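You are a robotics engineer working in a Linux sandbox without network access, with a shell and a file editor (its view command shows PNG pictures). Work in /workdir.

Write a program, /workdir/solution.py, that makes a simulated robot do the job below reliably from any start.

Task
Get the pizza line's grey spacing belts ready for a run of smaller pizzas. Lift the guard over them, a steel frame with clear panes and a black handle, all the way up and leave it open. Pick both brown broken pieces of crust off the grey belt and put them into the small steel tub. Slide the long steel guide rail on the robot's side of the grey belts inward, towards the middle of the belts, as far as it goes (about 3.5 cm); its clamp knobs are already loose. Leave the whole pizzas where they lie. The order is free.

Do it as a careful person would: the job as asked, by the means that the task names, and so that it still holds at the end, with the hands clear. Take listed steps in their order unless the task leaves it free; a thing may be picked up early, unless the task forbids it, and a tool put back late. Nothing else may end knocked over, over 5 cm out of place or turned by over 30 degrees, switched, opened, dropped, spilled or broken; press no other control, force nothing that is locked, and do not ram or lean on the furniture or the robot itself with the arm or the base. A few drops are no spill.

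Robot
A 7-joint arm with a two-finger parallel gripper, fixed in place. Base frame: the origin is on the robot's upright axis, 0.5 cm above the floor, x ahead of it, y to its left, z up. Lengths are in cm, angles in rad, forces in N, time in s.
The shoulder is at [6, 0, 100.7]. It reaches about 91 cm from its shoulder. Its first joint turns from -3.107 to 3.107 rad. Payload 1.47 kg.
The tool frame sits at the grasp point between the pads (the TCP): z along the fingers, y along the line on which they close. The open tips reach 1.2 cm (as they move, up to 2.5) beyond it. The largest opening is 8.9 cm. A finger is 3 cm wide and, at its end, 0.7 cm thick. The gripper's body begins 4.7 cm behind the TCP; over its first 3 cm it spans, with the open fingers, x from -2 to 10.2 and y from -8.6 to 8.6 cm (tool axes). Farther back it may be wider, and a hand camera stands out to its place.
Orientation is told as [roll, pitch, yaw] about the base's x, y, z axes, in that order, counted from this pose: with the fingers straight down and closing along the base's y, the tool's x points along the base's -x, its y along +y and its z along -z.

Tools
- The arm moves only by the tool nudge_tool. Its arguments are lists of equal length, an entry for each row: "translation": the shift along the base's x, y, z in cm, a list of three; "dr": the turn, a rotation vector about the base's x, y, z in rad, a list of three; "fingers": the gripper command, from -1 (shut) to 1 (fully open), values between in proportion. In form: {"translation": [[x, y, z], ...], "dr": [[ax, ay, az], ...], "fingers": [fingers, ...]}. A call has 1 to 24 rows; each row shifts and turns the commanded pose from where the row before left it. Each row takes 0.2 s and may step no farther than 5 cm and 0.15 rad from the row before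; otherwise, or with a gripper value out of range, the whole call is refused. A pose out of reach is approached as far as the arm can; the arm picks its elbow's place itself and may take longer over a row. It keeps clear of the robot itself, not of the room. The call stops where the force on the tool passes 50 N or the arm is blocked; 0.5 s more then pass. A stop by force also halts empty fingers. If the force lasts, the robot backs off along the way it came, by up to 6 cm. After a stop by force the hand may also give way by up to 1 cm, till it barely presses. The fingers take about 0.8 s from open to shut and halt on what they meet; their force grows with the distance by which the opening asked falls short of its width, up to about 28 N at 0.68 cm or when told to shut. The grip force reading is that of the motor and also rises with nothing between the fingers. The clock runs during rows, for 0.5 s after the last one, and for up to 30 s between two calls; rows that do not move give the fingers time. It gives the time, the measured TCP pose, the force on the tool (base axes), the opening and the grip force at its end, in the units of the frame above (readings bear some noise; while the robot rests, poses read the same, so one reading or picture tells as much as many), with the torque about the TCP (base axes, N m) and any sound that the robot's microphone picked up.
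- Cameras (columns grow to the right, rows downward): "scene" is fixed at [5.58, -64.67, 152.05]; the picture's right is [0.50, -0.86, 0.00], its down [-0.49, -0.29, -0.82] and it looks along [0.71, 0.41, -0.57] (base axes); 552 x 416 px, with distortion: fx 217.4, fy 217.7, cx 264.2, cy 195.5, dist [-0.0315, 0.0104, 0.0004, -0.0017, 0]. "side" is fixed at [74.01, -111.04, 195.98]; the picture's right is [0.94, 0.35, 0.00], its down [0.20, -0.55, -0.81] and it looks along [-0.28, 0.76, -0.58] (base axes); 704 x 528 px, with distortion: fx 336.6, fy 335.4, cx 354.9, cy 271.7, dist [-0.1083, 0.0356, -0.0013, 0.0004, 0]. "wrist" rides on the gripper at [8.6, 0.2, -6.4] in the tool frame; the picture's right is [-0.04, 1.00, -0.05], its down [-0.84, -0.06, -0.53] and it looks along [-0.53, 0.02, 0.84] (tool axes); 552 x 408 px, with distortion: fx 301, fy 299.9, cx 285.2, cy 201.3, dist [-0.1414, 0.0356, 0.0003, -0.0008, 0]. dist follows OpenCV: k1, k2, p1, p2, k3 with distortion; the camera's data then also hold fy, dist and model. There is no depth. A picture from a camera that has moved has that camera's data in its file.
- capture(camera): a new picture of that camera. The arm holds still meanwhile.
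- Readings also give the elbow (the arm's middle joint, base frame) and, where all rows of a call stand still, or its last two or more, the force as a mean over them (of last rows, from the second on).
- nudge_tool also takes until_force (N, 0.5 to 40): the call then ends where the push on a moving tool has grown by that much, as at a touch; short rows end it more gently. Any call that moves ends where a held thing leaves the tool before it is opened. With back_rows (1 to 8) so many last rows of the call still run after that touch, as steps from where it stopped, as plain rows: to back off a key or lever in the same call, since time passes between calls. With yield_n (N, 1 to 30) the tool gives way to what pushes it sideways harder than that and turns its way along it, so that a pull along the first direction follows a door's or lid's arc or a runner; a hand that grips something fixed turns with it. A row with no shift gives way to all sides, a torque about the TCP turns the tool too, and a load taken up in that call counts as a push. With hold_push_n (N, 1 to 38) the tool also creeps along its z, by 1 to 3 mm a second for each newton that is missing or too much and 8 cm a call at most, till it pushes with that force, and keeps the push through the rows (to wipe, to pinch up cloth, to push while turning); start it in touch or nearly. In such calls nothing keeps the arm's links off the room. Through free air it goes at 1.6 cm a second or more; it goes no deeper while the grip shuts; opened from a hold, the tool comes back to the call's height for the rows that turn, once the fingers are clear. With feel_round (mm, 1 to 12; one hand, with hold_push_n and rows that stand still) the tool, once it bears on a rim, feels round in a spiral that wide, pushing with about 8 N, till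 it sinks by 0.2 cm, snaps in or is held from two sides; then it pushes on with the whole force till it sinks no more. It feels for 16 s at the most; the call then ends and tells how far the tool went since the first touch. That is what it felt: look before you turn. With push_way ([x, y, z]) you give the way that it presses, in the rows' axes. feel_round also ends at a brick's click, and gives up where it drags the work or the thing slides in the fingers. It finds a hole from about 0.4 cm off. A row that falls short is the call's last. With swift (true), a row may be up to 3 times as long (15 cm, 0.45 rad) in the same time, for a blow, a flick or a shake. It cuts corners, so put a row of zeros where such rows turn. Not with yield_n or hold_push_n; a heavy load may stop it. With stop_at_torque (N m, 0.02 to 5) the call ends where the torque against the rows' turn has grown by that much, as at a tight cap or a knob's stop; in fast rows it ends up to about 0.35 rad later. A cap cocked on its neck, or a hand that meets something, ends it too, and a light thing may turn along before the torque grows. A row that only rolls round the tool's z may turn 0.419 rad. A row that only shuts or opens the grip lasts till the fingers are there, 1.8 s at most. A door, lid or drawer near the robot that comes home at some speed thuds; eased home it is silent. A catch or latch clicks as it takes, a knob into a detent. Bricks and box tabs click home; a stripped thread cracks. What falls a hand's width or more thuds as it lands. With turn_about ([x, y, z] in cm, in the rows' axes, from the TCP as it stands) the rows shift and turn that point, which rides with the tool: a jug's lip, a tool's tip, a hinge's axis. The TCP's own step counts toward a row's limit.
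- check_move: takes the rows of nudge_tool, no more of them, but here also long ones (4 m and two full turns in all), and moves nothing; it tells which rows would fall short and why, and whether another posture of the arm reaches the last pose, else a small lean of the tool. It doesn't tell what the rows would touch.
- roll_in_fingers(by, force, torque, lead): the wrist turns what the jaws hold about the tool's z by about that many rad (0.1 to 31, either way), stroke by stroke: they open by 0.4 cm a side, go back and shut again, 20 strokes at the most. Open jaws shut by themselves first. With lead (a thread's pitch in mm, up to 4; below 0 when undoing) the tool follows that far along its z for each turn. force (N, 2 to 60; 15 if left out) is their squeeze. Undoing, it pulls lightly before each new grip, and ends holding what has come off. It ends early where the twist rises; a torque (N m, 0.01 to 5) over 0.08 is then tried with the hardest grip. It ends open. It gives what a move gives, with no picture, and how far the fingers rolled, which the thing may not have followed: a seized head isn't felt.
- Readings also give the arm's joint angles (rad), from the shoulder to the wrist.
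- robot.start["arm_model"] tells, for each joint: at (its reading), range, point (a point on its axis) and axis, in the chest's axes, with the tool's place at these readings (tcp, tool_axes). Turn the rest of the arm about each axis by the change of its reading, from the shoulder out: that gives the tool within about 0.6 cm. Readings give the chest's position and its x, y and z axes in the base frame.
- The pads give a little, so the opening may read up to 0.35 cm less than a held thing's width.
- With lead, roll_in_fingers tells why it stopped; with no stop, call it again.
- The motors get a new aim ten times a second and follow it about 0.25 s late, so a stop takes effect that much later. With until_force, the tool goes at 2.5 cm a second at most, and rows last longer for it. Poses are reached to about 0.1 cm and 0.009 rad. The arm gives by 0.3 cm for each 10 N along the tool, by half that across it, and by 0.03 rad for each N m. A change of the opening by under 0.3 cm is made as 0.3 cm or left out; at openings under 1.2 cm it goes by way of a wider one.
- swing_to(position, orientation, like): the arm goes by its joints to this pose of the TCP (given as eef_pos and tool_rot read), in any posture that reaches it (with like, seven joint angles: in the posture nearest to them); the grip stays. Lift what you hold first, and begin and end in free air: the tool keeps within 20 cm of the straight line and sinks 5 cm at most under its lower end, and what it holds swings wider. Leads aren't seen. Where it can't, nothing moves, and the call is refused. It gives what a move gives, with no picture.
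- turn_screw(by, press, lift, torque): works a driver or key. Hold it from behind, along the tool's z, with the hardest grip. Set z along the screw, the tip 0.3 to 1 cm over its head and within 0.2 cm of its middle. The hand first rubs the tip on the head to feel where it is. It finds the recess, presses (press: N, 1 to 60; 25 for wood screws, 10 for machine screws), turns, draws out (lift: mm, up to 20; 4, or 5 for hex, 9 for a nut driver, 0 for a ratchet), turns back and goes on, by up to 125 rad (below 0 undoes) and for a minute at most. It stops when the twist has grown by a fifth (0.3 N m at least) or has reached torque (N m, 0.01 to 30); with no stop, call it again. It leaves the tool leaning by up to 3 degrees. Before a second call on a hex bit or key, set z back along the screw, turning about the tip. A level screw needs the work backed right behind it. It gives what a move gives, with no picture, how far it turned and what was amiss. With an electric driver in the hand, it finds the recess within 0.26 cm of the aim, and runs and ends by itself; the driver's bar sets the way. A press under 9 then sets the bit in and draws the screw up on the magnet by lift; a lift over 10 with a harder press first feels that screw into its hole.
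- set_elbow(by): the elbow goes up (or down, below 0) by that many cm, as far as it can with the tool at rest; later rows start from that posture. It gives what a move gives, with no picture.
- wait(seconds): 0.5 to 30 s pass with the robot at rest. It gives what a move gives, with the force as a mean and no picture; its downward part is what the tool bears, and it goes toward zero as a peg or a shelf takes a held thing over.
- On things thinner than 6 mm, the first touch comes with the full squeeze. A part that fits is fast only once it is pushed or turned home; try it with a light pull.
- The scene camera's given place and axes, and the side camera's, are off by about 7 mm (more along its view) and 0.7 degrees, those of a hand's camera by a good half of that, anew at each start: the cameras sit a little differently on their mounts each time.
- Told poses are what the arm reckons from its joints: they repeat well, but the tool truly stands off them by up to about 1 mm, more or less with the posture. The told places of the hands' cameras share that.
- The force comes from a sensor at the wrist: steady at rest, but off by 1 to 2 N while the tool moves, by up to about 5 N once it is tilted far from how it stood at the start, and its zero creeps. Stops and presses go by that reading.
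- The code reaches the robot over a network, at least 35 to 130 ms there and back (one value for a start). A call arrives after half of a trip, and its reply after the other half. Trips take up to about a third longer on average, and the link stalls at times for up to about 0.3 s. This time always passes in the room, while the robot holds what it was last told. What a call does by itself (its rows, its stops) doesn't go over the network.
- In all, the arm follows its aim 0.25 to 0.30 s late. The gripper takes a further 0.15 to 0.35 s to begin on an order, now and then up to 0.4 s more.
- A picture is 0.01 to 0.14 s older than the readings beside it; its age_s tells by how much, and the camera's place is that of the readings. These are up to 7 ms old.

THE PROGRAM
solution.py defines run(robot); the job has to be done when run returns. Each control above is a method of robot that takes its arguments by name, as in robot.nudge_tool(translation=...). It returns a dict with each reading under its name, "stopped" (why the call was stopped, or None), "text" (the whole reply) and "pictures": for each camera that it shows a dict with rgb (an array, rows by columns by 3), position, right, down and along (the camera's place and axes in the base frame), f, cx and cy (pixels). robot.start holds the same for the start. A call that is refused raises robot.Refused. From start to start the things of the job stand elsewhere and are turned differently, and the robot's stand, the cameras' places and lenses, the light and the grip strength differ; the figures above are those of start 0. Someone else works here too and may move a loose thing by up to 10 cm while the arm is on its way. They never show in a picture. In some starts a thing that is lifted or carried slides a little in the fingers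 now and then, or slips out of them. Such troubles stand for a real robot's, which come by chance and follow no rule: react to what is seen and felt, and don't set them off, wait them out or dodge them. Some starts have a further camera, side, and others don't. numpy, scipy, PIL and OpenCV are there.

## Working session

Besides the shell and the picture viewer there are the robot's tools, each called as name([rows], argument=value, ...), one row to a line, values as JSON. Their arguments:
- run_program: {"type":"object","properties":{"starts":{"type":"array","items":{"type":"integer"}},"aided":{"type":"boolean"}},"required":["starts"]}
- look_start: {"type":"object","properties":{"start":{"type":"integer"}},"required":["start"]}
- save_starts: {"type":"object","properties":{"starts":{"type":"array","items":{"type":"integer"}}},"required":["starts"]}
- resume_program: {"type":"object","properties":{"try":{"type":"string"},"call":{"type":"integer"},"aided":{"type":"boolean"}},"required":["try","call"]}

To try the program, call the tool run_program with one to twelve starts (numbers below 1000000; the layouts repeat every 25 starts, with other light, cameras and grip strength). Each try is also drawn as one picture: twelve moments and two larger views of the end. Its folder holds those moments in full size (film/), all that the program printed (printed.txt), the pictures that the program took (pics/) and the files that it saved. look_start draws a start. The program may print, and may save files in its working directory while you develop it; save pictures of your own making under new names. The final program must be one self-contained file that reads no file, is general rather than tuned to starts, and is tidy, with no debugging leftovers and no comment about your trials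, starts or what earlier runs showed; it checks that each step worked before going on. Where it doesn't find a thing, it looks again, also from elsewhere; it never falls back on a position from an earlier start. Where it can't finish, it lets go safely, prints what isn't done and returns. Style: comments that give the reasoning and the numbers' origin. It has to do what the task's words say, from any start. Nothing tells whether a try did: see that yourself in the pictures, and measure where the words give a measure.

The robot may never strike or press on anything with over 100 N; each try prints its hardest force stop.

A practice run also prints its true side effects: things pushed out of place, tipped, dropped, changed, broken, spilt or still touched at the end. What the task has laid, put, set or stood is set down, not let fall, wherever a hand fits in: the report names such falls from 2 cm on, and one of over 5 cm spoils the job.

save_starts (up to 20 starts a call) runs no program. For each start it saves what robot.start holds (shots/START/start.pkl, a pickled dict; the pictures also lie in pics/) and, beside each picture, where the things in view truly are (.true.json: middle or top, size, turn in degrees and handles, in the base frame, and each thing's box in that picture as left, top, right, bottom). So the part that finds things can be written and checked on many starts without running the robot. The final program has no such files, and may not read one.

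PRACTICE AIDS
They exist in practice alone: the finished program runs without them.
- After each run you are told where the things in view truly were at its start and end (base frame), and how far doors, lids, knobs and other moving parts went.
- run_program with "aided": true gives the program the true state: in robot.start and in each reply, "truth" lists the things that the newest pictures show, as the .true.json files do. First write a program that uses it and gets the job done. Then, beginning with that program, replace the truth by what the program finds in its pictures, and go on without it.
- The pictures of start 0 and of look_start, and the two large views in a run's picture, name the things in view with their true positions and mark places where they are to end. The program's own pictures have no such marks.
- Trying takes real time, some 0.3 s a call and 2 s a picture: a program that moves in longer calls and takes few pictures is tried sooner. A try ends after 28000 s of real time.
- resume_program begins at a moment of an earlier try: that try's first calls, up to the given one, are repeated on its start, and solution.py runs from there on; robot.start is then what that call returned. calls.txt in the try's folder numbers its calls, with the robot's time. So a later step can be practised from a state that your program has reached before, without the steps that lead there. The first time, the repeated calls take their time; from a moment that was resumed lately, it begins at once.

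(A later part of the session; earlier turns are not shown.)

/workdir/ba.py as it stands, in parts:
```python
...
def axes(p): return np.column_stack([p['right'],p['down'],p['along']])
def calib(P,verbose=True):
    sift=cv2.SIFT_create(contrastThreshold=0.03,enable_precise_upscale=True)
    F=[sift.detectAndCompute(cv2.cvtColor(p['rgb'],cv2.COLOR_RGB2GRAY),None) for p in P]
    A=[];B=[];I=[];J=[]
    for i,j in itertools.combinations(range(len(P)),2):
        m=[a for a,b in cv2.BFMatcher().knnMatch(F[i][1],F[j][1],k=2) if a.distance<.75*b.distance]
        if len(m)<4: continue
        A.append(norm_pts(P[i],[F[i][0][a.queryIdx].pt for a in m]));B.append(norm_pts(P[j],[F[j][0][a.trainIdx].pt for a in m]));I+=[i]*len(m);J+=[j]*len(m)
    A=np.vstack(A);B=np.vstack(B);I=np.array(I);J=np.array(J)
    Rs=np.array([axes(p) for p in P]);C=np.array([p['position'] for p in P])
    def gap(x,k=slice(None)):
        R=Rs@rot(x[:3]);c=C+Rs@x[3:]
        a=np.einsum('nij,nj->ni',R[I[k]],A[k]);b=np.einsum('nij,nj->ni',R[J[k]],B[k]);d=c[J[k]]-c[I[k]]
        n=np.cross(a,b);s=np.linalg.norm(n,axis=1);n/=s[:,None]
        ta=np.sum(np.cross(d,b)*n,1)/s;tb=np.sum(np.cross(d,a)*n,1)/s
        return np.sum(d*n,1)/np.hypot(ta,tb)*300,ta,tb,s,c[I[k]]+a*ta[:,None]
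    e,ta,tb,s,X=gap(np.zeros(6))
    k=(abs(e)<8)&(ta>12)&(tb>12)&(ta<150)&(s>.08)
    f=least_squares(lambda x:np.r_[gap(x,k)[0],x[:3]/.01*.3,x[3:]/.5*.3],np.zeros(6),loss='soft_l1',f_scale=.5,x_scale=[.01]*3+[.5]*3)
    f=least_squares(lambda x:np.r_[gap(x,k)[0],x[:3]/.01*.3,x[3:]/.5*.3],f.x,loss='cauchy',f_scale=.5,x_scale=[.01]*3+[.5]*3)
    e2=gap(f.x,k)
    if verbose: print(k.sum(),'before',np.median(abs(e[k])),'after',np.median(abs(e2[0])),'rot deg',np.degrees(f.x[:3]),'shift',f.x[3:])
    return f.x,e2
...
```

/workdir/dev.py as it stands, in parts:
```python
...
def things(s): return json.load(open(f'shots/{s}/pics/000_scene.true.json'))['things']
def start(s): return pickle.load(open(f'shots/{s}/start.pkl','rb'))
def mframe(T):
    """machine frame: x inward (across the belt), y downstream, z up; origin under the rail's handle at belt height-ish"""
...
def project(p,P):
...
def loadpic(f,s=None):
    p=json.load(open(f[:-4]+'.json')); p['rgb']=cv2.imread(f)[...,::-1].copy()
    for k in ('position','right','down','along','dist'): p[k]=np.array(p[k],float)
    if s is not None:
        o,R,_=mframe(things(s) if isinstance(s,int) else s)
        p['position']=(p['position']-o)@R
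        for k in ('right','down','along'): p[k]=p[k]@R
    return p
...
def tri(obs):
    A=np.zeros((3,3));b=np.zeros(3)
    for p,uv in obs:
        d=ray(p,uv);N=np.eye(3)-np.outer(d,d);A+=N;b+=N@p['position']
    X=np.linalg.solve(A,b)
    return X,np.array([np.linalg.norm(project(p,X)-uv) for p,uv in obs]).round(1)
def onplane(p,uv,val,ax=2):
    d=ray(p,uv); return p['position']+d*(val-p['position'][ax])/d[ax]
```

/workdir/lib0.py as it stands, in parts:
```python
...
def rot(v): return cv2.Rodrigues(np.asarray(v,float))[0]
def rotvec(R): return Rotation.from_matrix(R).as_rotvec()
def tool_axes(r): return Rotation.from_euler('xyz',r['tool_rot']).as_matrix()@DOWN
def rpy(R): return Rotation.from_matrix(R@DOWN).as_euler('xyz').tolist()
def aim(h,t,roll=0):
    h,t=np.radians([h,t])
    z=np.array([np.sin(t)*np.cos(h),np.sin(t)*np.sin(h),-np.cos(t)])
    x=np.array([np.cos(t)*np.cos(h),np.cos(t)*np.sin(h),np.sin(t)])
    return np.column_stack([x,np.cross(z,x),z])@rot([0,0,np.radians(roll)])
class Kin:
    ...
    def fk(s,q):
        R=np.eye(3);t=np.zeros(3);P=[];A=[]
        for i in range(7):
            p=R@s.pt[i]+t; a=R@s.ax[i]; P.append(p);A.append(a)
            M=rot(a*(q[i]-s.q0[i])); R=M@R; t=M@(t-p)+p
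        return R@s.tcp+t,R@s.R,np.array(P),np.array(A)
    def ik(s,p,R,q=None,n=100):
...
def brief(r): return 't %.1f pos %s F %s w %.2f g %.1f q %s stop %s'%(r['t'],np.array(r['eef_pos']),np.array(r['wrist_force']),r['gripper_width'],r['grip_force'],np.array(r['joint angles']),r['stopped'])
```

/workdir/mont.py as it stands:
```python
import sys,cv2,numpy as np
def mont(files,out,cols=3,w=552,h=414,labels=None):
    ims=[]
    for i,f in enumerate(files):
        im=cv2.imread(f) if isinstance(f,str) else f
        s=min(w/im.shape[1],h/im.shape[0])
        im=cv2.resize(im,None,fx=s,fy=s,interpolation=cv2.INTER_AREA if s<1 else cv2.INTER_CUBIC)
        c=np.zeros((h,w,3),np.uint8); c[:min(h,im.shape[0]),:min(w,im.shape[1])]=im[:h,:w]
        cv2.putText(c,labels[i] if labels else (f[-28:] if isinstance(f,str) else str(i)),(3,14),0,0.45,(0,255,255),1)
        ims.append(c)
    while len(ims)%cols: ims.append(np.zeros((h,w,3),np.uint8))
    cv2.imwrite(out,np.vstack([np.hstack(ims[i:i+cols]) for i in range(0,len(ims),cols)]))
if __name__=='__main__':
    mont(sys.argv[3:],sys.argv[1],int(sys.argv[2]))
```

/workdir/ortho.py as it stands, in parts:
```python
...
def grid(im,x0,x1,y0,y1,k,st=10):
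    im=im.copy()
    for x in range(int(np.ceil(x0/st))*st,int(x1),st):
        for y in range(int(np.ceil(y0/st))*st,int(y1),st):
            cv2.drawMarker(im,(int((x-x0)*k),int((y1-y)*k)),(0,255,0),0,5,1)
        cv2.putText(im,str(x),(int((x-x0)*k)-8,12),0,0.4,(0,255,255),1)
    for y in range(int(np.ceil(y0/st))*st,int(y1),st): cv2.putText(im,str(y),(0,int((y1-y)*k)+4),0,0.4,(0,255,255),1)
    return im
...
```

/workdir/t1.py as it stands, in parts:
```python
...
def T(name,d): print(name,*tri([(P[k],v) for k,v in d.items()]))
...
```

View /workdir/tmp/a.png

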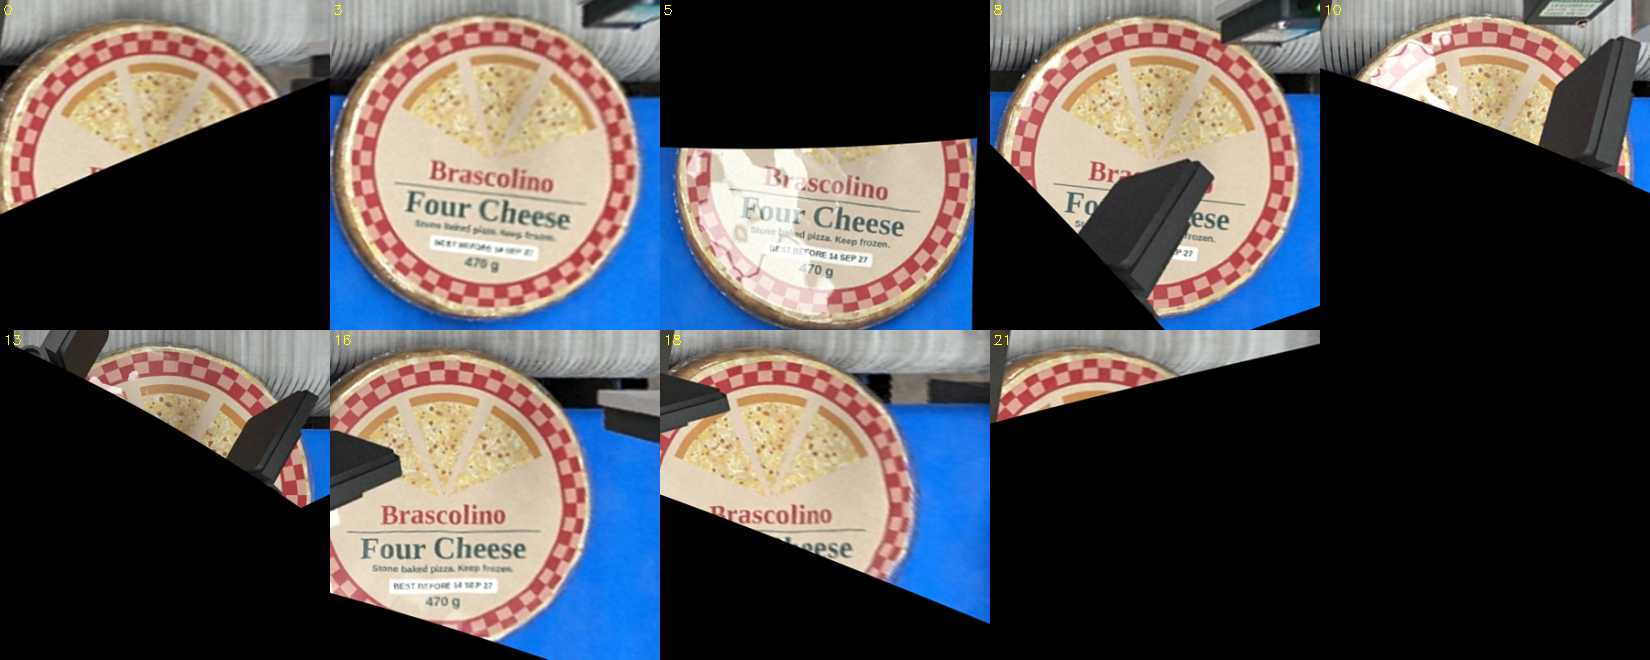

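```bash
cd /workdir; sed -i 's/def calib(P,verbose=True)/def calib(P,verbose=True,ok=lambda i,j:True)/; s/        m=\[a for a,b in cv2.BF/        if not ok(i,j): continue\n        m=[a for a,b in cv2.BF/' ba.py; cat > ba3.py <<'E'
from ba import *
names=(0,3,5,8,10,16,18,21,23,27,29,31)
P=[loadpic('runs/003_start12/pics/%03d_wrist.png'%n,12) for n in names]
x,e=calib(P,ok=lambda i,j:(names[i]<12)==(names[j]<12))
np.save('tmp/x12.npy',x)
X=e[4][abs(e[0])<.5]
for c in ((17,-37),(19,15)):
    k=np.hypot(*(X[:,:2]-c).T)<13; print(c,k.sum(),np.percentile(X[k,2],[10,50,90]))
calib(P[:5]);calib(P[5:]);calib(P[1:5])
E
python3 ba3.py; cat >> t1.py <<'E'
T('crust1',{3:(196,179),8:(218,208),10:(225,238),16:(209,226),18:(245,237),21:(408,226)})
T('crust2',{3:(238,149),8:(285,176),16:(249,162),18:(288,193),21:(457,206)})
T('led green',{3:(298,127),8:(376,176),10:(372,245),13:(322,143),16:(396,100),18:(440,103)})
for uv in ((447,497),(417,527),(222,362),(247,340),(168,308),(185,335),(160,282)): print('rail top',uv,onplane(P[3],np.array(uv)/1.7,4.5))
for uv in ((300,1137),(262,1195),(690,1365),(690,1278),(0,1125),(0,1072)): print('rail top',uv,onplane(P[18],(np.array(uv)-[0,694])/1.7,4.5))
for uv in ((1163,378),(1107,388),(1165,65),(1143,65)): print('rail top',uv,onplane(P[10],(np.array(uv)-[938,0])/1.7,4.5))
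T('kink in',{3:(247/1.7,340/1.7),18:(300/1.7,443/1.7),10:(225/1.7,378/1.7)})
T('kink out',{3:(222/1.7,362/1.7),18:(262/1.7,501/1.7),10:(169/1.7,388/1.7)})
E
python3 t1.py
```

```text
543 before 0.623034647830503 after 0.40546818384800176 rot deg [-0.07  0.53 -0.2 ] shift [-0.38  0.29 -0.07]
(17, -37) 167 [1.37 1.91 2.41]
(19, 15) 12 [0.45 1.09 1.59]
302 before 0.4396513599638534 after 0.20991429493956984 rot deg [-0.11  0.54 -0.25] shift [-0.43  0.25 -0.05]
241 before 1.0909963786954873 after 0.5806449465014816 rot deg [0.33 0.44 0.06] shift [ 0.14  0.73 -0.15]
263 before 0.3125644996134873 after 0.21070787370084243 rot deg [-0.01  0.4  -0.27] shift [ 0.14 -0.45 -0.81]
rod end [ 18.57 -33.31  18.03] [1.8 8.8 2.6 1.8 2. ]
plate bl [ 16.58 -26.22   9.7 ] [6.2 2.8 3.3 6.6]
plate tl [ 16.47 -25.92  19.34] [4.4 9.6 3.3 5.9]
eye br [ 20.85 -28.94   9.81] [6.1 3.9]
screw [19.07  2.13 10.99] [3.6 1.1 0.7 2.3]
post bottom [0.52 0.34 4.71] [2.7 0.7 1.2]
stub [ 0.01 -3.05 14.48] [5.  3.  1.7 5.1]
knobtop [ 0.53  1.26 18.47] [5.  6.1 2.3]
cable conn [ 18.69 -22.59  19.38] [2.3 1.7 1. ]
handle near end [-21.82  -1.39  -4.21] [2.6 4.2 3.1 5.9]
handle far end [-21.37  14.4   -4.54] [2.7 2.1 0.7 3.6]
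handle mid [-22.96   6.64  -4.4 ] [2.  2.2 2.3 2.3]
knob1 [-17.44  -2.76 -17.39] [1.4 2.1 0.8 3.8]
knob2 [-18.    14.2  -18.76] [0.5 1.3 1.1]
guard corner [-18.38  -6.7  -10.64] [ 2.6  3.9  3.1  6.  12.5]
guard screw1 [-19.31  -4.73   1.14] [2.1 1.8 0.4 1.3 1.4]
guard screw2 [-19.26  -4.58   9.46] [0.9 0.2 2.1 1.1]
guard screw3 [-19.23  -4.6   17.84] [2.1 1.2 2. ]
guard knee [-18.65  -6.62  21.63] [0.3 0.7]
rail end top-in [ -1.58 -35.01   1.2 ] [4.  4.6]
rail end top-out [ -5.45 -35.14   6.92] [4.1 4.6]
rail end top-in [ -2.17 -35.25   3.9 ] [0.1 0. ]
rail end top-out [ -5.02 -34.91   4.51] [0.1 0. ]
crust1 [ 12.12 -11.07   0.44] [1.1 1.  2.1 0.7 0.1 1.5]
crust2 [ 23.47 -12.89   0.23] [0.6 0.3 1.  0.6 1.4]
led green [ 19.01 -28.12  14.81] [2.1 1.8 2.3 5.1 0.6 2.1]
rail top (447, 497) [ -2.06 -35.5    4.5 ]
rail top (417, 527) [ -5.36 -34.88   4.5 ]
rail top (222, 362) [ -1.81 -10.39   4.5 ]
rail top (247, 340) [  1.41 -10.43   4.5 ]
rail top (168, 308) [ 0.15 -0.43  4.5 ]
rail top (185, 335) [-1.39 -4.78  4.5 ]
rail top (160, 282) [2.25 3.37 4.5 ]
rail top (300, 1137) [ 2.47 -9.11  4.5 ]
rail top (262, 1195) [-1.17 -9.46  4.5 ]
rail top (690, 1365) [ -3.92 -25.92   4.5 ]
rail top (690, 1278) [ -0.55 -26.04   4.5 ]
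rail top (0, 1125) [-1.24  4.98  4.5 ]
rail top (0, 1072) [2.15 9.23 4.5 ]
rail top (1163, 378) [ 2.15 -9.16  4.5 ]
rail top (1107, 388) [-1.39 -9.04  4.5 ]
rail top (1165, 65) [ 3.16 73.27  4.5 ]
rail top (1143, 65) [-0.54 74.59  4.5 ]
kink in [ 2.   -9.55  4.48] [4.6 5.7 3. ]
kink out [-1.42 -9.7   4.55] [3.9 3.  3.9]
```

```bash
cd /workdir; cat > t3.py <<'E'
from dev import *
from lib0 import Kin
from mont import mont
def spheres(K,q):
    t,R,P,A=K.fk(q); S=[]
    def seg(a,b,r,n): 
        for f in np.linspace(0,1,n): S.append((a+(b-a)*f,r))
    seg(P[1],P[1]+A[1]*7,5.5,2)
    seg(P[1]+A[1]*7,P[1]+A[2]*14,5.,3)
    seg(P[1]+A[2]*14,P[1]+A[2]*22,5,2)
    seg(P[3],P[3]+A[3]*5.5,5,2)
    k=P[4]-A[4]*25
    seg(P[3]+A[3]*5.5,k,4.7,3)
    seg(k,P[4]-A[4]*12,4.7,4)
    seg(P[4]-A[4]*12,P[4]+A[5]*5.5,4,4)
    seg(P[4],P[4]+A[5]*5.5,4,2)
    seg(t-R[:,2]*26,t-R[:,2]*15,3.8,4)
    off=(t-R[:,2]*24.7-P[4]);off/=np.linalg.norm(off)
    S.append((P[4]+R[:,2]*6.3-off*0.3,2.4))
    return S
def draw(p,K,q,z=2):
    im=cv2.resize(p['rgb'][...,::-1],None,fx=z,fy=z,interpolation=cv2.INTER_CUBIC);U=[]
    for c,r in spheres(K,q):
        d=c-p['position'];d/=np.linalg.norm(d);a=np.cross(d,[0,0,1]);a/=np.linalg.norm(a);b=np.cross(d,a)
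        th=np.linspace(0,6.28,30)[:,None]
        uv=project(p,c+r*(a*np.cos(th)+b*np.sin(th)))*z;U.append(uv)
        cv2.polylines(im,[uv.astype(np.int32)],True,(0,0,255),1)
    U=np.vstack(U);l,t=np.maximum(U.min(0)-40,0).astype(int);r,b=(U.max(0)+40).astype(int)
    return im[t:b,l:r]
if __name__=='__main__':
    L=[]
    for s,c in ((0,'scene'),(4,'scene'),(24,'scene'),(19,'scene'),(2,'side'),(3,'scene')):
        d=start(s);L.append(draw(d['pictures'][c],Kin(d),d['joint angles']))
    o,M,log=pickle.load(open('runs/004_start13/log.pkl','rb'));K=Kin(start(13))
    for i in (0,3,6): L.append(draw(log[i][2],K,log[i][0]['joint angles']))
    mont(L,'tmp/a.png',3,560,500)
E
python3 t3.py
```

```text
(no output)
```

View /workdir/tmp/a.png

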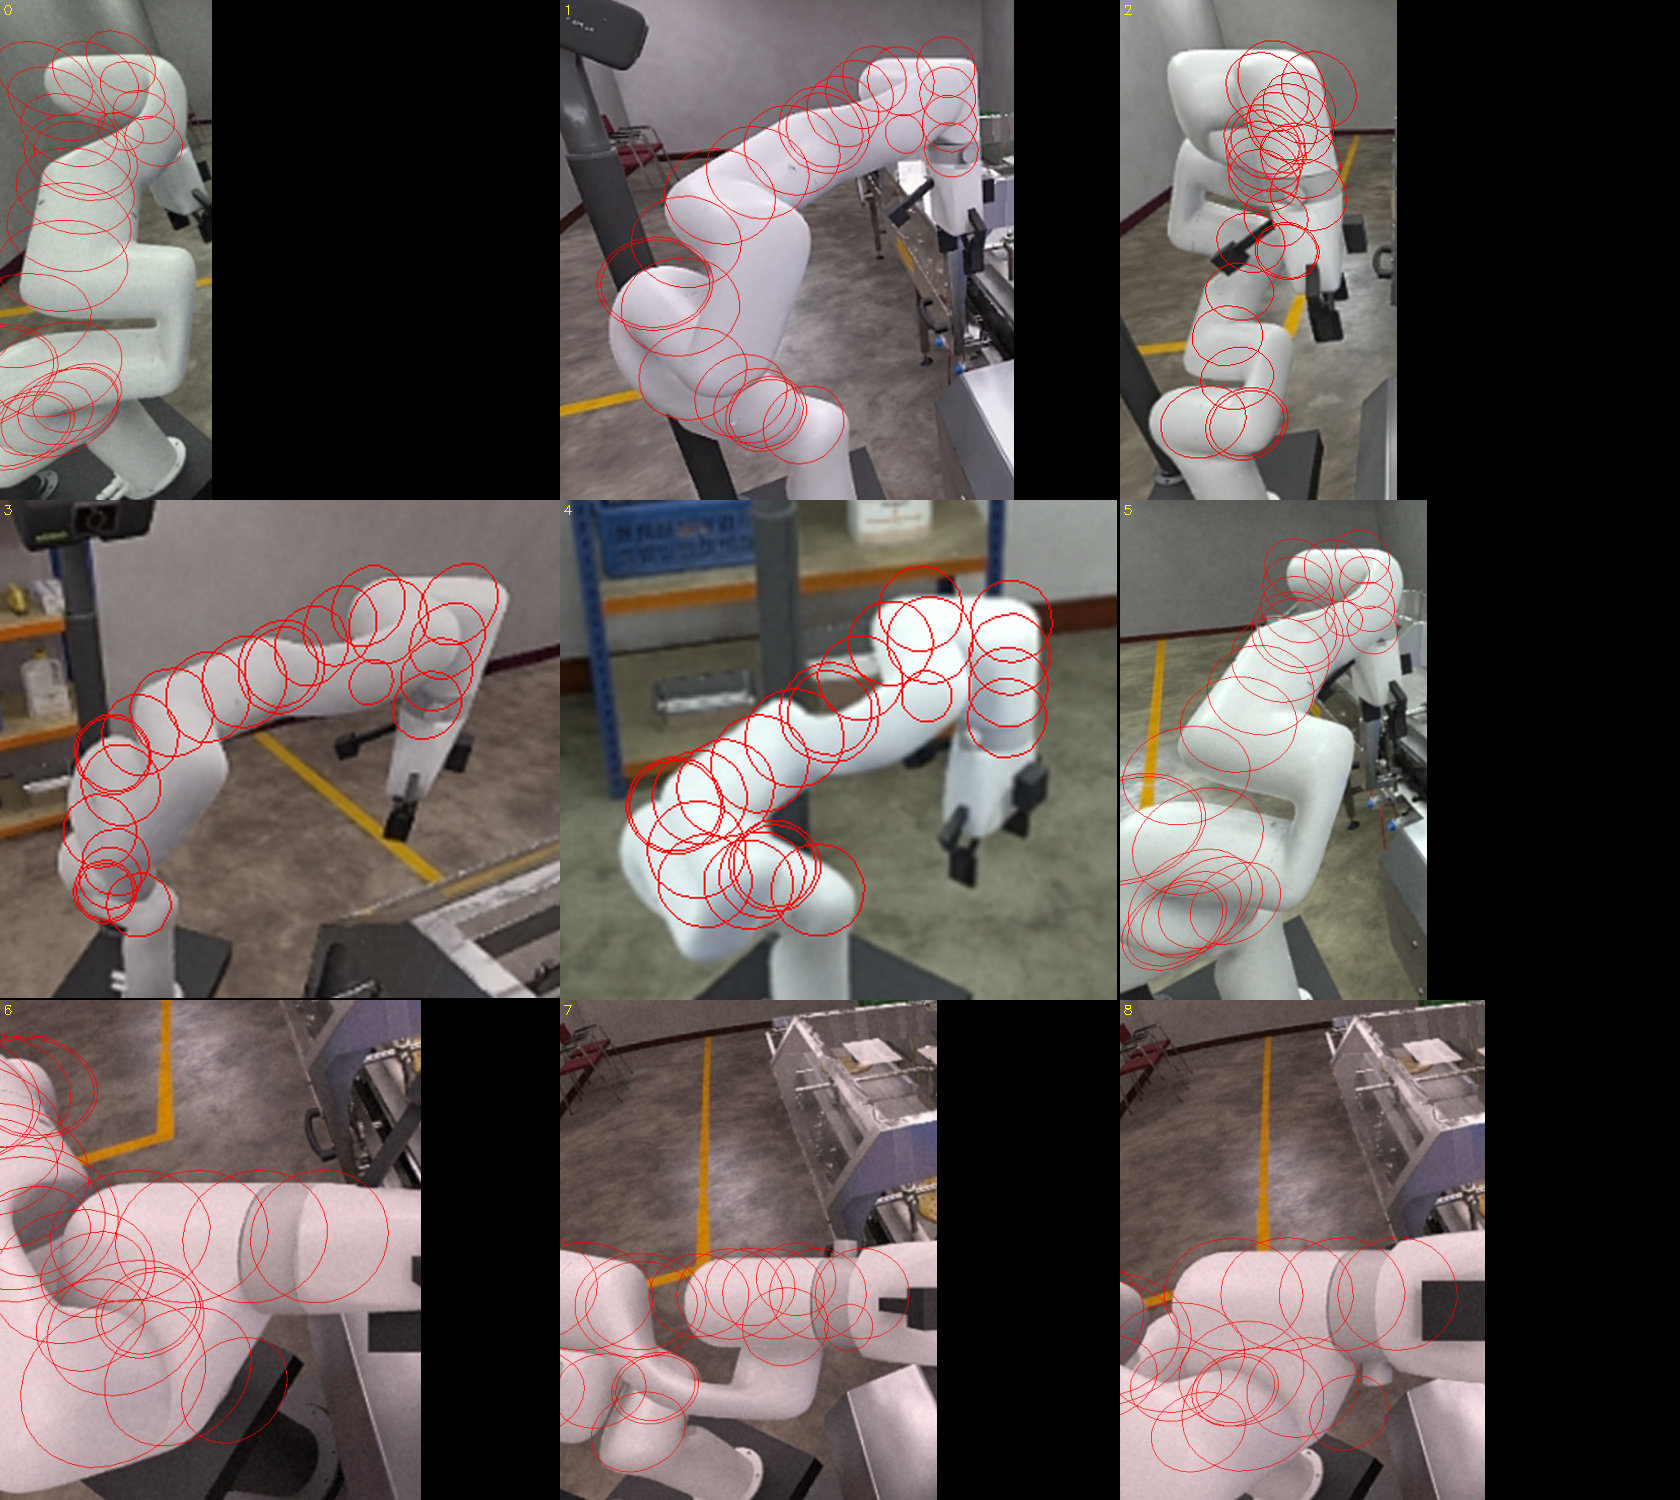

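```bash
cd /workdir; python3 - <<'E'
s=open('t3.py').read()
a=s.index("    seg(P[1],P[1]+A[1]*7"); b=s.index("    return S")
s=s[:a]+'''    seg(P[1],P[1]+A[1]*7,5.8,2)
    seg(P[1]+A[1]*7,P[1]+A[1]*6+A[2]*14,5.5,3)
    seg(P[1]+A[2]*15,P[1]+A[2]*19,5.5,2)
    seg(P[1]+A[2]*20-A[3]*6.5,P[3]-A[3]*6.5,5,3)
    k=P[4]-A[4]*30
    seg(P[3],k,5.2,2)
    seg(k,P[4]-A[4]*16,4.7,4)
    seg(P[4]-A[4]*12-A[5]*4,P[4]-A[5]*5.5,4,4)
    seg(P[4],P[4],4,1)
    seg(t-R[:,2]*25.5,t-R[:,2]*15,3.9,4)
'''+s[b:]
s=s.replace("mont(L,'tmp/a.png',3,560,500)","mont(L[:8],'tmp/a.png',4,420,420)")
open('t3.py','w').write(s)
E
python3 t3.py
cat > t4.py <<'E'
from dev import *
import ortho as O
from mont import mont
# median over all fixed cameras, on vertical planes y = const
def vert(p,o,R,y,x0,x1,z0,z1,k):
    X,Z=np.meshgrid(np.arange(x0,x1,1/k),np.arange(z1,z0,-1/k))
    uv=project(p,np.stack([X,X*0+y,Z],-1)@R.T+o).astype(np.float32)
    return cv2.remap(p['rgb'][...,::-1],uv[...,0],uv[...,1],cv2.INTER_CUBIC)
B=(-35,70,-20,50,8)
L=[]
for s,c in ((6,'scene'),(4,'side')):
    o,R,_=mframe(things(s)); L.append(O.grid(vert(start(s)['pictures'][c],o,R,-6.7,*B),*B,5))
cv2.imwrite('tmp/b.png',np.hstack(L))
P={s:loadpic(f'shots/{s}/pics/000_wrist.png',s) for s in (1,2,3,4,9,18,24)}
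def T(name,d): print(name,*tri([(P[k],v) for k,v in d.items()]))
S={s:loadpic(f'shots/{s}/pics/000_scene.png',s) for s in (1,2,3,4,6,9,18,19,24)}
for s in S: P[100+s]=S[s]
T('cover top inner corner',{1:(86,141),2:(144,127),3:(270,205),4:(285,207),9:(109,180),18:(331,230),24:(378,243),101:(289,210),102:(257,207),106:(318,254),109:(281,246),119:(244,241)})
T('cover top outer corner',{1:(155,65),2:(186,64),3:(283,115),4:(311,99),9:(158,98),18:(327,152),24:(389,166),101:(261,207),102:(233,192),106:(292,245),109:(263,229)})
T('white guide corner',{1:(77,167),2:(101,188),3:(267,228),4:(277,229),9:(101,197),18:(328,260),24:(339,291),101:(305,233),102:(279,229),106:(332,269),109:(298,264)})
E
python3 t4.py
```

```text
cover top inner corner [-16.73 -37.46  10.51] [20.7 52.4 12.  11.7 11.6 11.8 26.6  7.1  4.5  7.   6.6 15.3]
cover top outer corner [-27.18 -37.75   7.83] [22.  37.9 15.5  5.9  6.5 13.1 16.8  3.4  6.3  3.   0.5]
white guide corner [ -6.19 -37.53   4.01] [1.8 5.1 0.7 2.2 2.6 9.5 4.1 2.3 0.9 2.1 1.3]
```

View /workdir/tmp/a.png

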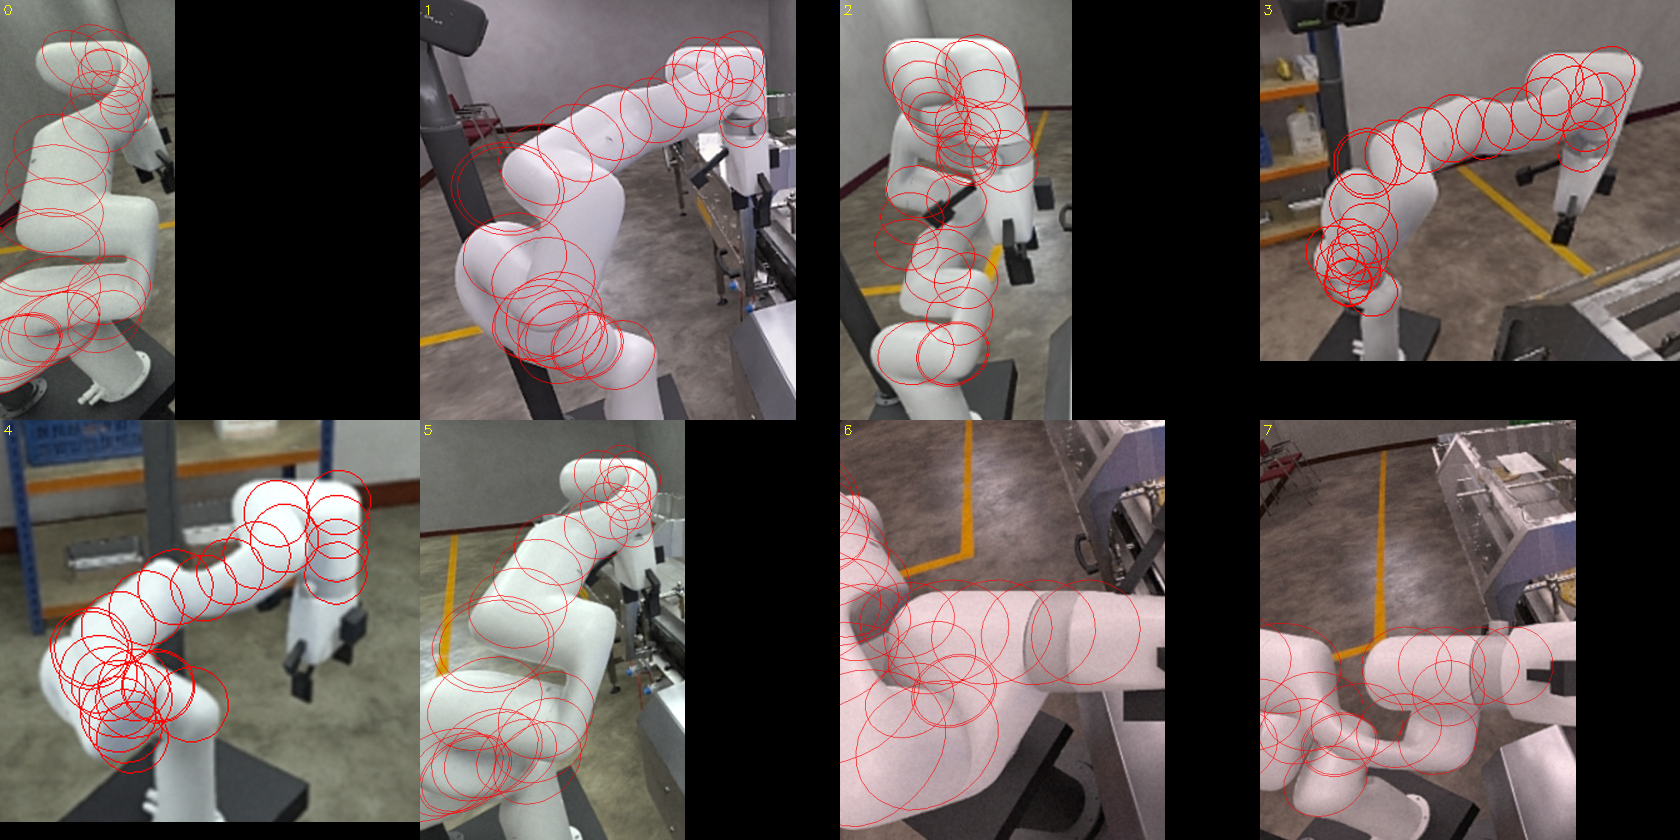

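View /workdir/tmp/b.png

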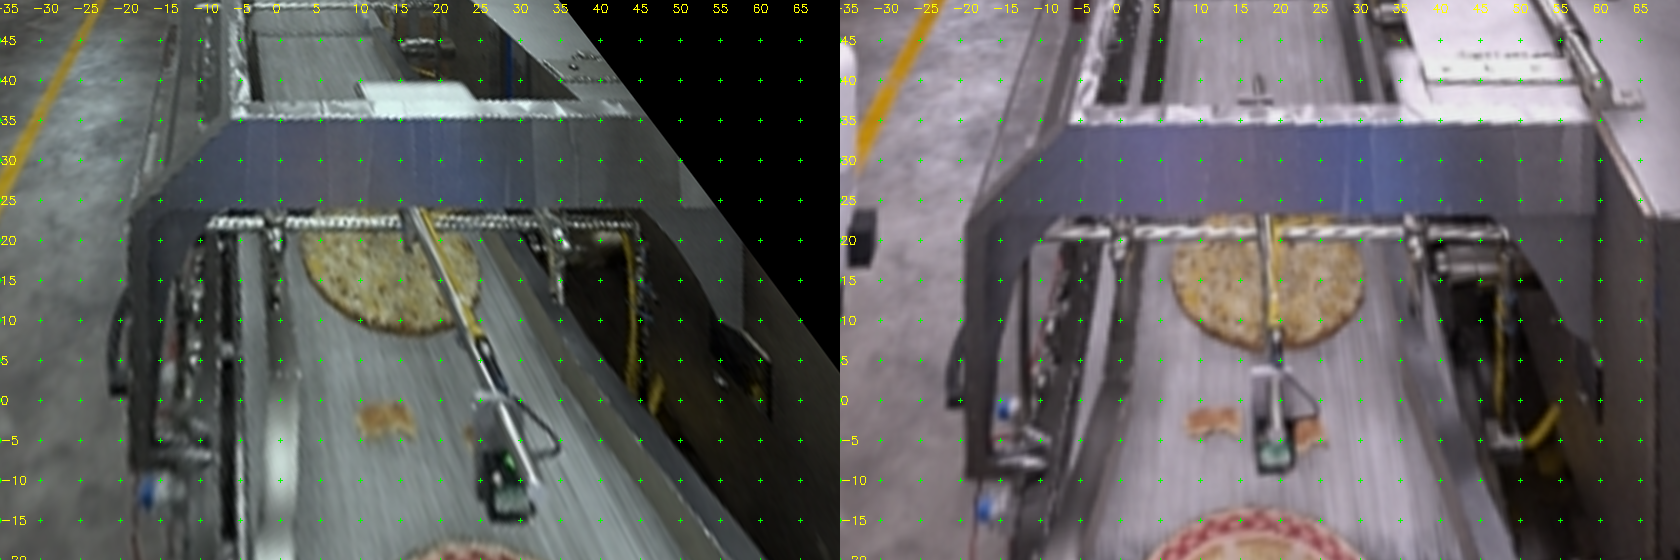

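```bash
cd /workdir; cat >> lib0.py <<'E'
class Bot:
    def __init__(s,robot):
        s.robot=robot; s.r=robot.start; s.f=s.r['gripper_width']/4.45-1; s.f=min(1,s.f)
        s.p=np.array(s.r['eef_pos']); s.R=tool_axes(s.r); s.log=[]
    def take(s,r):
        s.r=r; s.p=np.array(r['eef_pos']); s.R=tool_axes(r); print('  ',brief(r),[ (k,r[k]) for k in r if 'sound' in k]); return r
    def swing(s,K,P,R,q=None):
        q,e=K.ik(P,R,q)
        print('swing',q,e)
        try: return s.take(s.robot.swing_to(position=P.tolist(),orientation=rpy(R),like=q.tolist()))
        except s.robot.Refused as x: print('refused',x)
    def rows(s,poses,step=3,turn=.1):
        p,R=s.p,s.R;T=[];D=[]
        for P,Q in poses:
            d=P-p;w=rotvec(Q@R.T);n=int(max(np.linalg.norm(d)/step,np.linalg.norm(w)/turn))+1
            T+=[(d/n).tolist()]*n;D+=[(w/n).tolist()]*n;p,R=P,Q
        return T,D
    def go(s,poses,step=3,turn=.1,**kw):
        T,D=s.rows(poses,step,turn)
        for i in range(0,len(T),24):
            r=s.take(s.robot.nudge_tool(translation=T[i:i+24],dr=D[i:i+24],fingers=[s.f]*len(T[i:i+24]),**kw))
            if r['stopped']: break
        print('     err',s.p-poses[-1][0],rotvec(s.R@poses[-1][1].T))
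        return r
    def check(s,poses):
        T,D=s.rows(poses,100,3)
        return s.robot.check_move(translation=T,dr=D,fingers=[s.f]*len(T))['text']
    def grip(s,w):
        s.f=float(np.clip(w/4.45-1,-1,1)); return s.take(s.robot.nudge_tool(translation=[[0,0,0]],dr=[[0,0,0]],fingers=[s.f]))
    def snap(s,*cams):
        for k in cams:
            c=s.robot.capture(camera=k); s.log.append((s.r,k,c['pictures'][k]))
        return c
def tget(r,n): return [t for t in r['truth'] if n in t['name']]
E
cat > ex3.py <<'E'
def run(robot):
    st=robot.start; K=Kin(st); o,M,yaw=mframe(st['truth']); B=Bot(robot)
    for p,h,t in [((-22,-20,22),-60,60),((-8,-22,22),-100,55)]:
        if B.swing(K,o+M@p,M@aim(h,t)): B.snap('wrist','side')
    piv=np.array([61.35,0,36.5])
    R0=aim(30,80); g0=np.array([-22.6,2.0,-4.25])
    def at(a,back=0):
        Q=rot([0,np.radians(a),0]); return o+M@(piv+Q@(g0-R0[:,2]*back-piv)),M@Q@R0
    a0=tget(st,'guard')[0]['now']
    B.swing(K,o+M@[-35,-15,25],M@aim(45,50))
    B.swing(K,*at(a0,12)); B.grip(5.5); B.snap('wrist')
    print(B.check([at(a) for a in np.linspace(a0,53,20)]))
    B.go([at(a0,0.5)],step=1.5,until_force=10); B.snap('wrist')
    B.grip(0); B.snap('wrist','side')
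    for a in (a0+1,a0+2,15,25,35,45,48,50,51,52,53):
        cur=tget(B.r,'guard')[0]['now']
        r=B.go([at(x,.5) for x in np.linspace(cur,a,int(abs(a-cur)/1.5)+2)[1:]],step=2)
        print(a,tget(r,'guard')[0]['now'],'F',np.array(r['wrist_force'])@M,r['wrist_torque'])
        if r['stopped']: print(r['text']); break
    B.snap('wrist','side','scene')
    r=B.grip(6); print(tget(r,'guard')[0]['now'])
    r=B.go([(B.p-B.R[:,2]*12,B.R)]); B.snap('wrist','side')
    r=robot.wait(seconds=10); print(tget(r,'guard')[0]['now'])
    pickle.dump((o,M,B.log),open('log.pkl','wb'))
E
cat lib0.py ex3.py > solution.py
```

```text
(no output)
```

run_program(starts=[0], aided=true)

```text
start 0: the program ran to its end; ended at 173 s after 54 calls; force stops 0; side effects: none; picture: runs/005_start0/film.png
truly, at the start (base frame, cm): guard lid middle [118.7, 14.4, 120.4], turned to 6.3 degrees (shut 0.0, open 52.0); piece of crust middle [81.9, -25.8, 90.1]; scrap tub middle [46.6, -68.0, 93.5], turned -46.0 degrees; piece of crust middle [88.5, -34.7, 90.1]; aisle side guide rail middle [103.6, 13.4, 96.3], slid to 0.0 (shut 0.0, open 3.5)
truly, at the end (base frame, cm): guard lid middle [118.9, 14.2, 118.1], turned to 3.7 degrees (shut 0.0, open 52.0); piece of crust middle [81.9, -25.8, 90.1]; scrap tub middle [46.6, -68.0, 93.5], turned -46.0 degrees; piece of crust middle [88.5, -34.7, 90.1]; aisle side guide rail middle [103.6, 13.4, 96.3], slid to 0.0 (shut 0.0, open 3.5)
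truly, parts that move: guard lid turns from 0 (shut) to 52 (open) degrees: 6.3 at the start, 3.7 to 6.3 on the way, 3.7 at the end; aisle side guide rail slides from 0 (shut) to 35 (open) mm: 0 at the start, 0 to 0 on the way, 0 at the end; aisle side entry clamp knob turns from 0 (shut) to 180 (open) degrees: 180 at the start, 180 to 180 on the way, 180 at the end; first air knob turns from 0 (shut) to 270 (open) degrees: 180 at the start, 180 to 180 on the way, 180 at the end
4  12.74 145.37] F [ 0.2 -0.5  0. ] w 0.00 g 18.1 q [-0.15  0.37  1.14  0.55 -0.95  1.63  0.87] stop None []
   t 105.7 pos [ 60.03  12.67 145.59] F [ 0.3 -0.3 -0.1] w 0.00 g 17.4 q [-0.05  0.4   1.11  0.47 -1.02  1.67  0.84] stop None []
     err [ -4.57   4.24 -18.91] [-0.14 -0.15 -0.  ]
50 3.7 F [ 0.42 -0.01 -0.1 ] [0.02, -0.03, 0.02]
   t 111.3 pos [62.7  10.25 98.91] F [ 0.  -0.1 -0.7] w 0.00 g 17.7 q [-1.49 -0.88  1.7   2.5   0.14 -0.5   0.93] stop None []
   t 116.7 pos [ 59.    13.82 117.83] F [-0.1 -0.1 -0.2] w 0.00 g 17.9 q [-0.8  -0.63  0.98  2.27  0.11  0.22  0.65] stop None []
   t 122.3 pos [ 60.29  12.67 145.57] F [ 0.1  0.  -0.1] w 0.00 g 17.5 q [-0.02  0.41  1.12  0.44 -1.06  1.67  0.82] stop None []
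   t 123.1 pos [ 60.24  12.65 145.61] F [ 0.2 -0.1  0. ] w 0.00 g 18.0 q [-0.02  0.41  1.11  0.44 -1.06  1.68  0.82] stop None []
     err [ -4.85   4.69 -20.37] [-0.17 -0.17  0.01]
51 3.7 F [0.21 0.07 0.  ] [0.02, -0.02, 0.0]
   t 128.9 pos [62.66 10.26 99.06] F [ 0.3 -0.3  0. ] w 0.00 g 18.0 q [-1.66 -0.04  1.94  2.3  -2.2   0.6   2.58] stop None []
   t 134.3 pos [ 58.89  13.83 117.63] F [ 0.   0.  -0.2] w 0.00 g 18.1 q [-1.68  0.53  2.3   2.15 -1.5   0.94  1.66] stop None []
   t 140.1 pos [ 60.11  12.7  145.62] F [-0.3  0.1 -0.3] w 0.00 g 17.5 q [-0.03  0.41  1.12  0.44 -1.05  1.68  0.83] stop None []
   t 141.0 pos [ 60.11  12.66 145.64] F [-0.1  0.2 -0.1] w 0.00 g 17.6 q [-0.03  0.41  1.11  0.44 -1.05  1.68  0.83] stop None []
     err [ -5.49   5.2  -21.81] [-0.17 -0.18 -0.  ]
52 3.7 F [-0.21  0.07 -0.1 ] [-0.01, -0.06, -0.04]
   t 146.6 pos [62.53 10.23 98.99] F [-0.1  0.  -0.4] w 0.00 g 18.1 q [-1.48 -0.87  1.71  2.5   0.17 -0.5   0.9 ] stop None []
   t 152.3 pos [ 58.77  13.88 118.18] F [-0.2  0.  -0.3] w 0.00 g 17.7 q [-0.77 -0.62  0.95  2.27  0.06  0.24  0.7 ] stop None []
   t 157.7 pos [ 59.98  12.74 145.41] F [-0.4  0.2 -0.2] w 0.00 g 18.1 q [-0.11  0.37  1.11  0.53 -0.96  1.64  0.85] stop None []
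   t 158.6 pos [ 59.99  12.72 145.63] F [-0.5  0.2 -0.4] w 0.00 g 17.4 q [-0.06  0.39  1.08  0.48 -0.99  1.66  0.84] stop None []
     err [ -6.14   5.77 -23.28] [-0.18 -0.19 -0.  ]
53 3.7 F [-0.5 -0.2 -0.4] [-0.02, -0.11, -0.03]
   t 160.6 pos [ 59.99  12.74 145.61] F [-0.4  0.2 -0.4] w 6.05 g 0.0 q [-0.06  0.39  1.08  0.48 -0.99  1.66  0.84] stop None []
3.7
   t 161.7 pos [ 59.21  12.77 146.1 ] F [-0.2  0.3 -0.1] w 6.05 g 0.1 q [ 0.12  0.43  1.    0.33 -1.07  1.72  0.8 ] stop None []
     err [ 8.2  -0.45 -7.45] [ 0.  0. -0.]
3.7
```

```bash
cd /workdir; head -22 runs/005_start0/printed.txt | cut -c1-260; python3 mont.py tmp/a.png 3 $(ls runs/005_start0/pics/*.png | sed -n '4,11p;14p')
```

```text
swing [-0.4   0.21  0.76  1.67 -1.    1.95  2.14] 1.555574647327829e-06
   t 5.9 pos [ 50.95  -8.71 111.44] F [0.5 0.3 0.1] w 8.89 g 0.1 q [-0.36  0.2   0.7   1.68 -0.99  1.94  2.13] stop None []
swing [ 0.2   1.03 -0.99  0.58 -0.11  2.19  1.78] 0.18514557675503276
refused it found no way there; nothing moved
swing [ 0.07 -0.9   0.05  2.65 -0.07  0.52  0.14] 2.0653467480446477e-05
   t 9.4 pos [ 45.08   3.92 114.54] F [-0.1  0.  -0.1] w 8.89 g 0.1 q [ 0.07 -0.89  0.04  2.64 -0.07  0.53  0.14] stop None []
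swing [-1.   -1.2   1.44  2.82 -0.22 -0.41  1.48] 1.5842587032367044e-05
refused it found no way there; nothing moved
   t 10.9 pos [ 45.09   3.92 114.52] F [ 0.   0.1 -0.2] w 5.47 g 0.1 q [ 0.07 -0.89  0.04  2.64 -0.07  0.53  0.14] stop None []
would fall short: row 15, 16, 17, 18, 19, 20 (row 15: the arm is stretched; short by 4.2 cm and 0.052 rad; no clear posture reaches the last pose from here)
   t 22.7 pos [62.55 10.48 94.79] F [0.1 0.  1.7] w 5.47 g 0.5 q [-1.57 -0.99  1.87  2.49  0.31 -0.61  0.9 ] stop None []
     err [ 0.07  0.01 -0.05] [-0.  0.  0.]
   t 24.5 pos [62.58 10.39 94.72] F [ 0.3 -0.1 -0.1] w 0.00 g 17.9 q [-1.58 -1.    1.87  2.49  0.31 -0.62  0.91] stop None []
   t 26.0 pos [62.09 10.85 96.39] F [ 0.3 -0.2 -0.1] w 0.00 g 17.7 q [-1.51 -0.95  1.81  2.5   0.3  -0.55  0.87] stop None []
     err [-0.01  0.01  0.  ] [-0. -0. -0.]
7.3 4.4 F [ 0.35  0.06 -0.1 ] [0.02, -0.05, -0.02]
   t 27.8 pos [61.76 11.21 97.9 ] F [ 0.1  0.1 -0.3] w 0.00 g 18.0 q [-1.47 -0.89  1.76  2.52  0.27 -0.52  0.84] stop None []
     err [ 0.03  0.02 -0.04] [-0.  0.  0.]
8.3 4.2 F [ 0.    0.14 -0.3 ] [0.0, -0.07, -0.02]
   t 31.9 pos [ 59.74  13.01 108.61] F [ 0.2 -0.2 -0.1] w 0.00 g 18.0 q [-1.04 -0.7   1.29  2.46  0.23 -0.12  0.67] stop None []
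     err [-0.07 -0.03  0.05] [0. 0. 0.]
15 4.2 F [ 0.28 -0.01 -0.1 ] [0.02, -0.05, 0.01]
```

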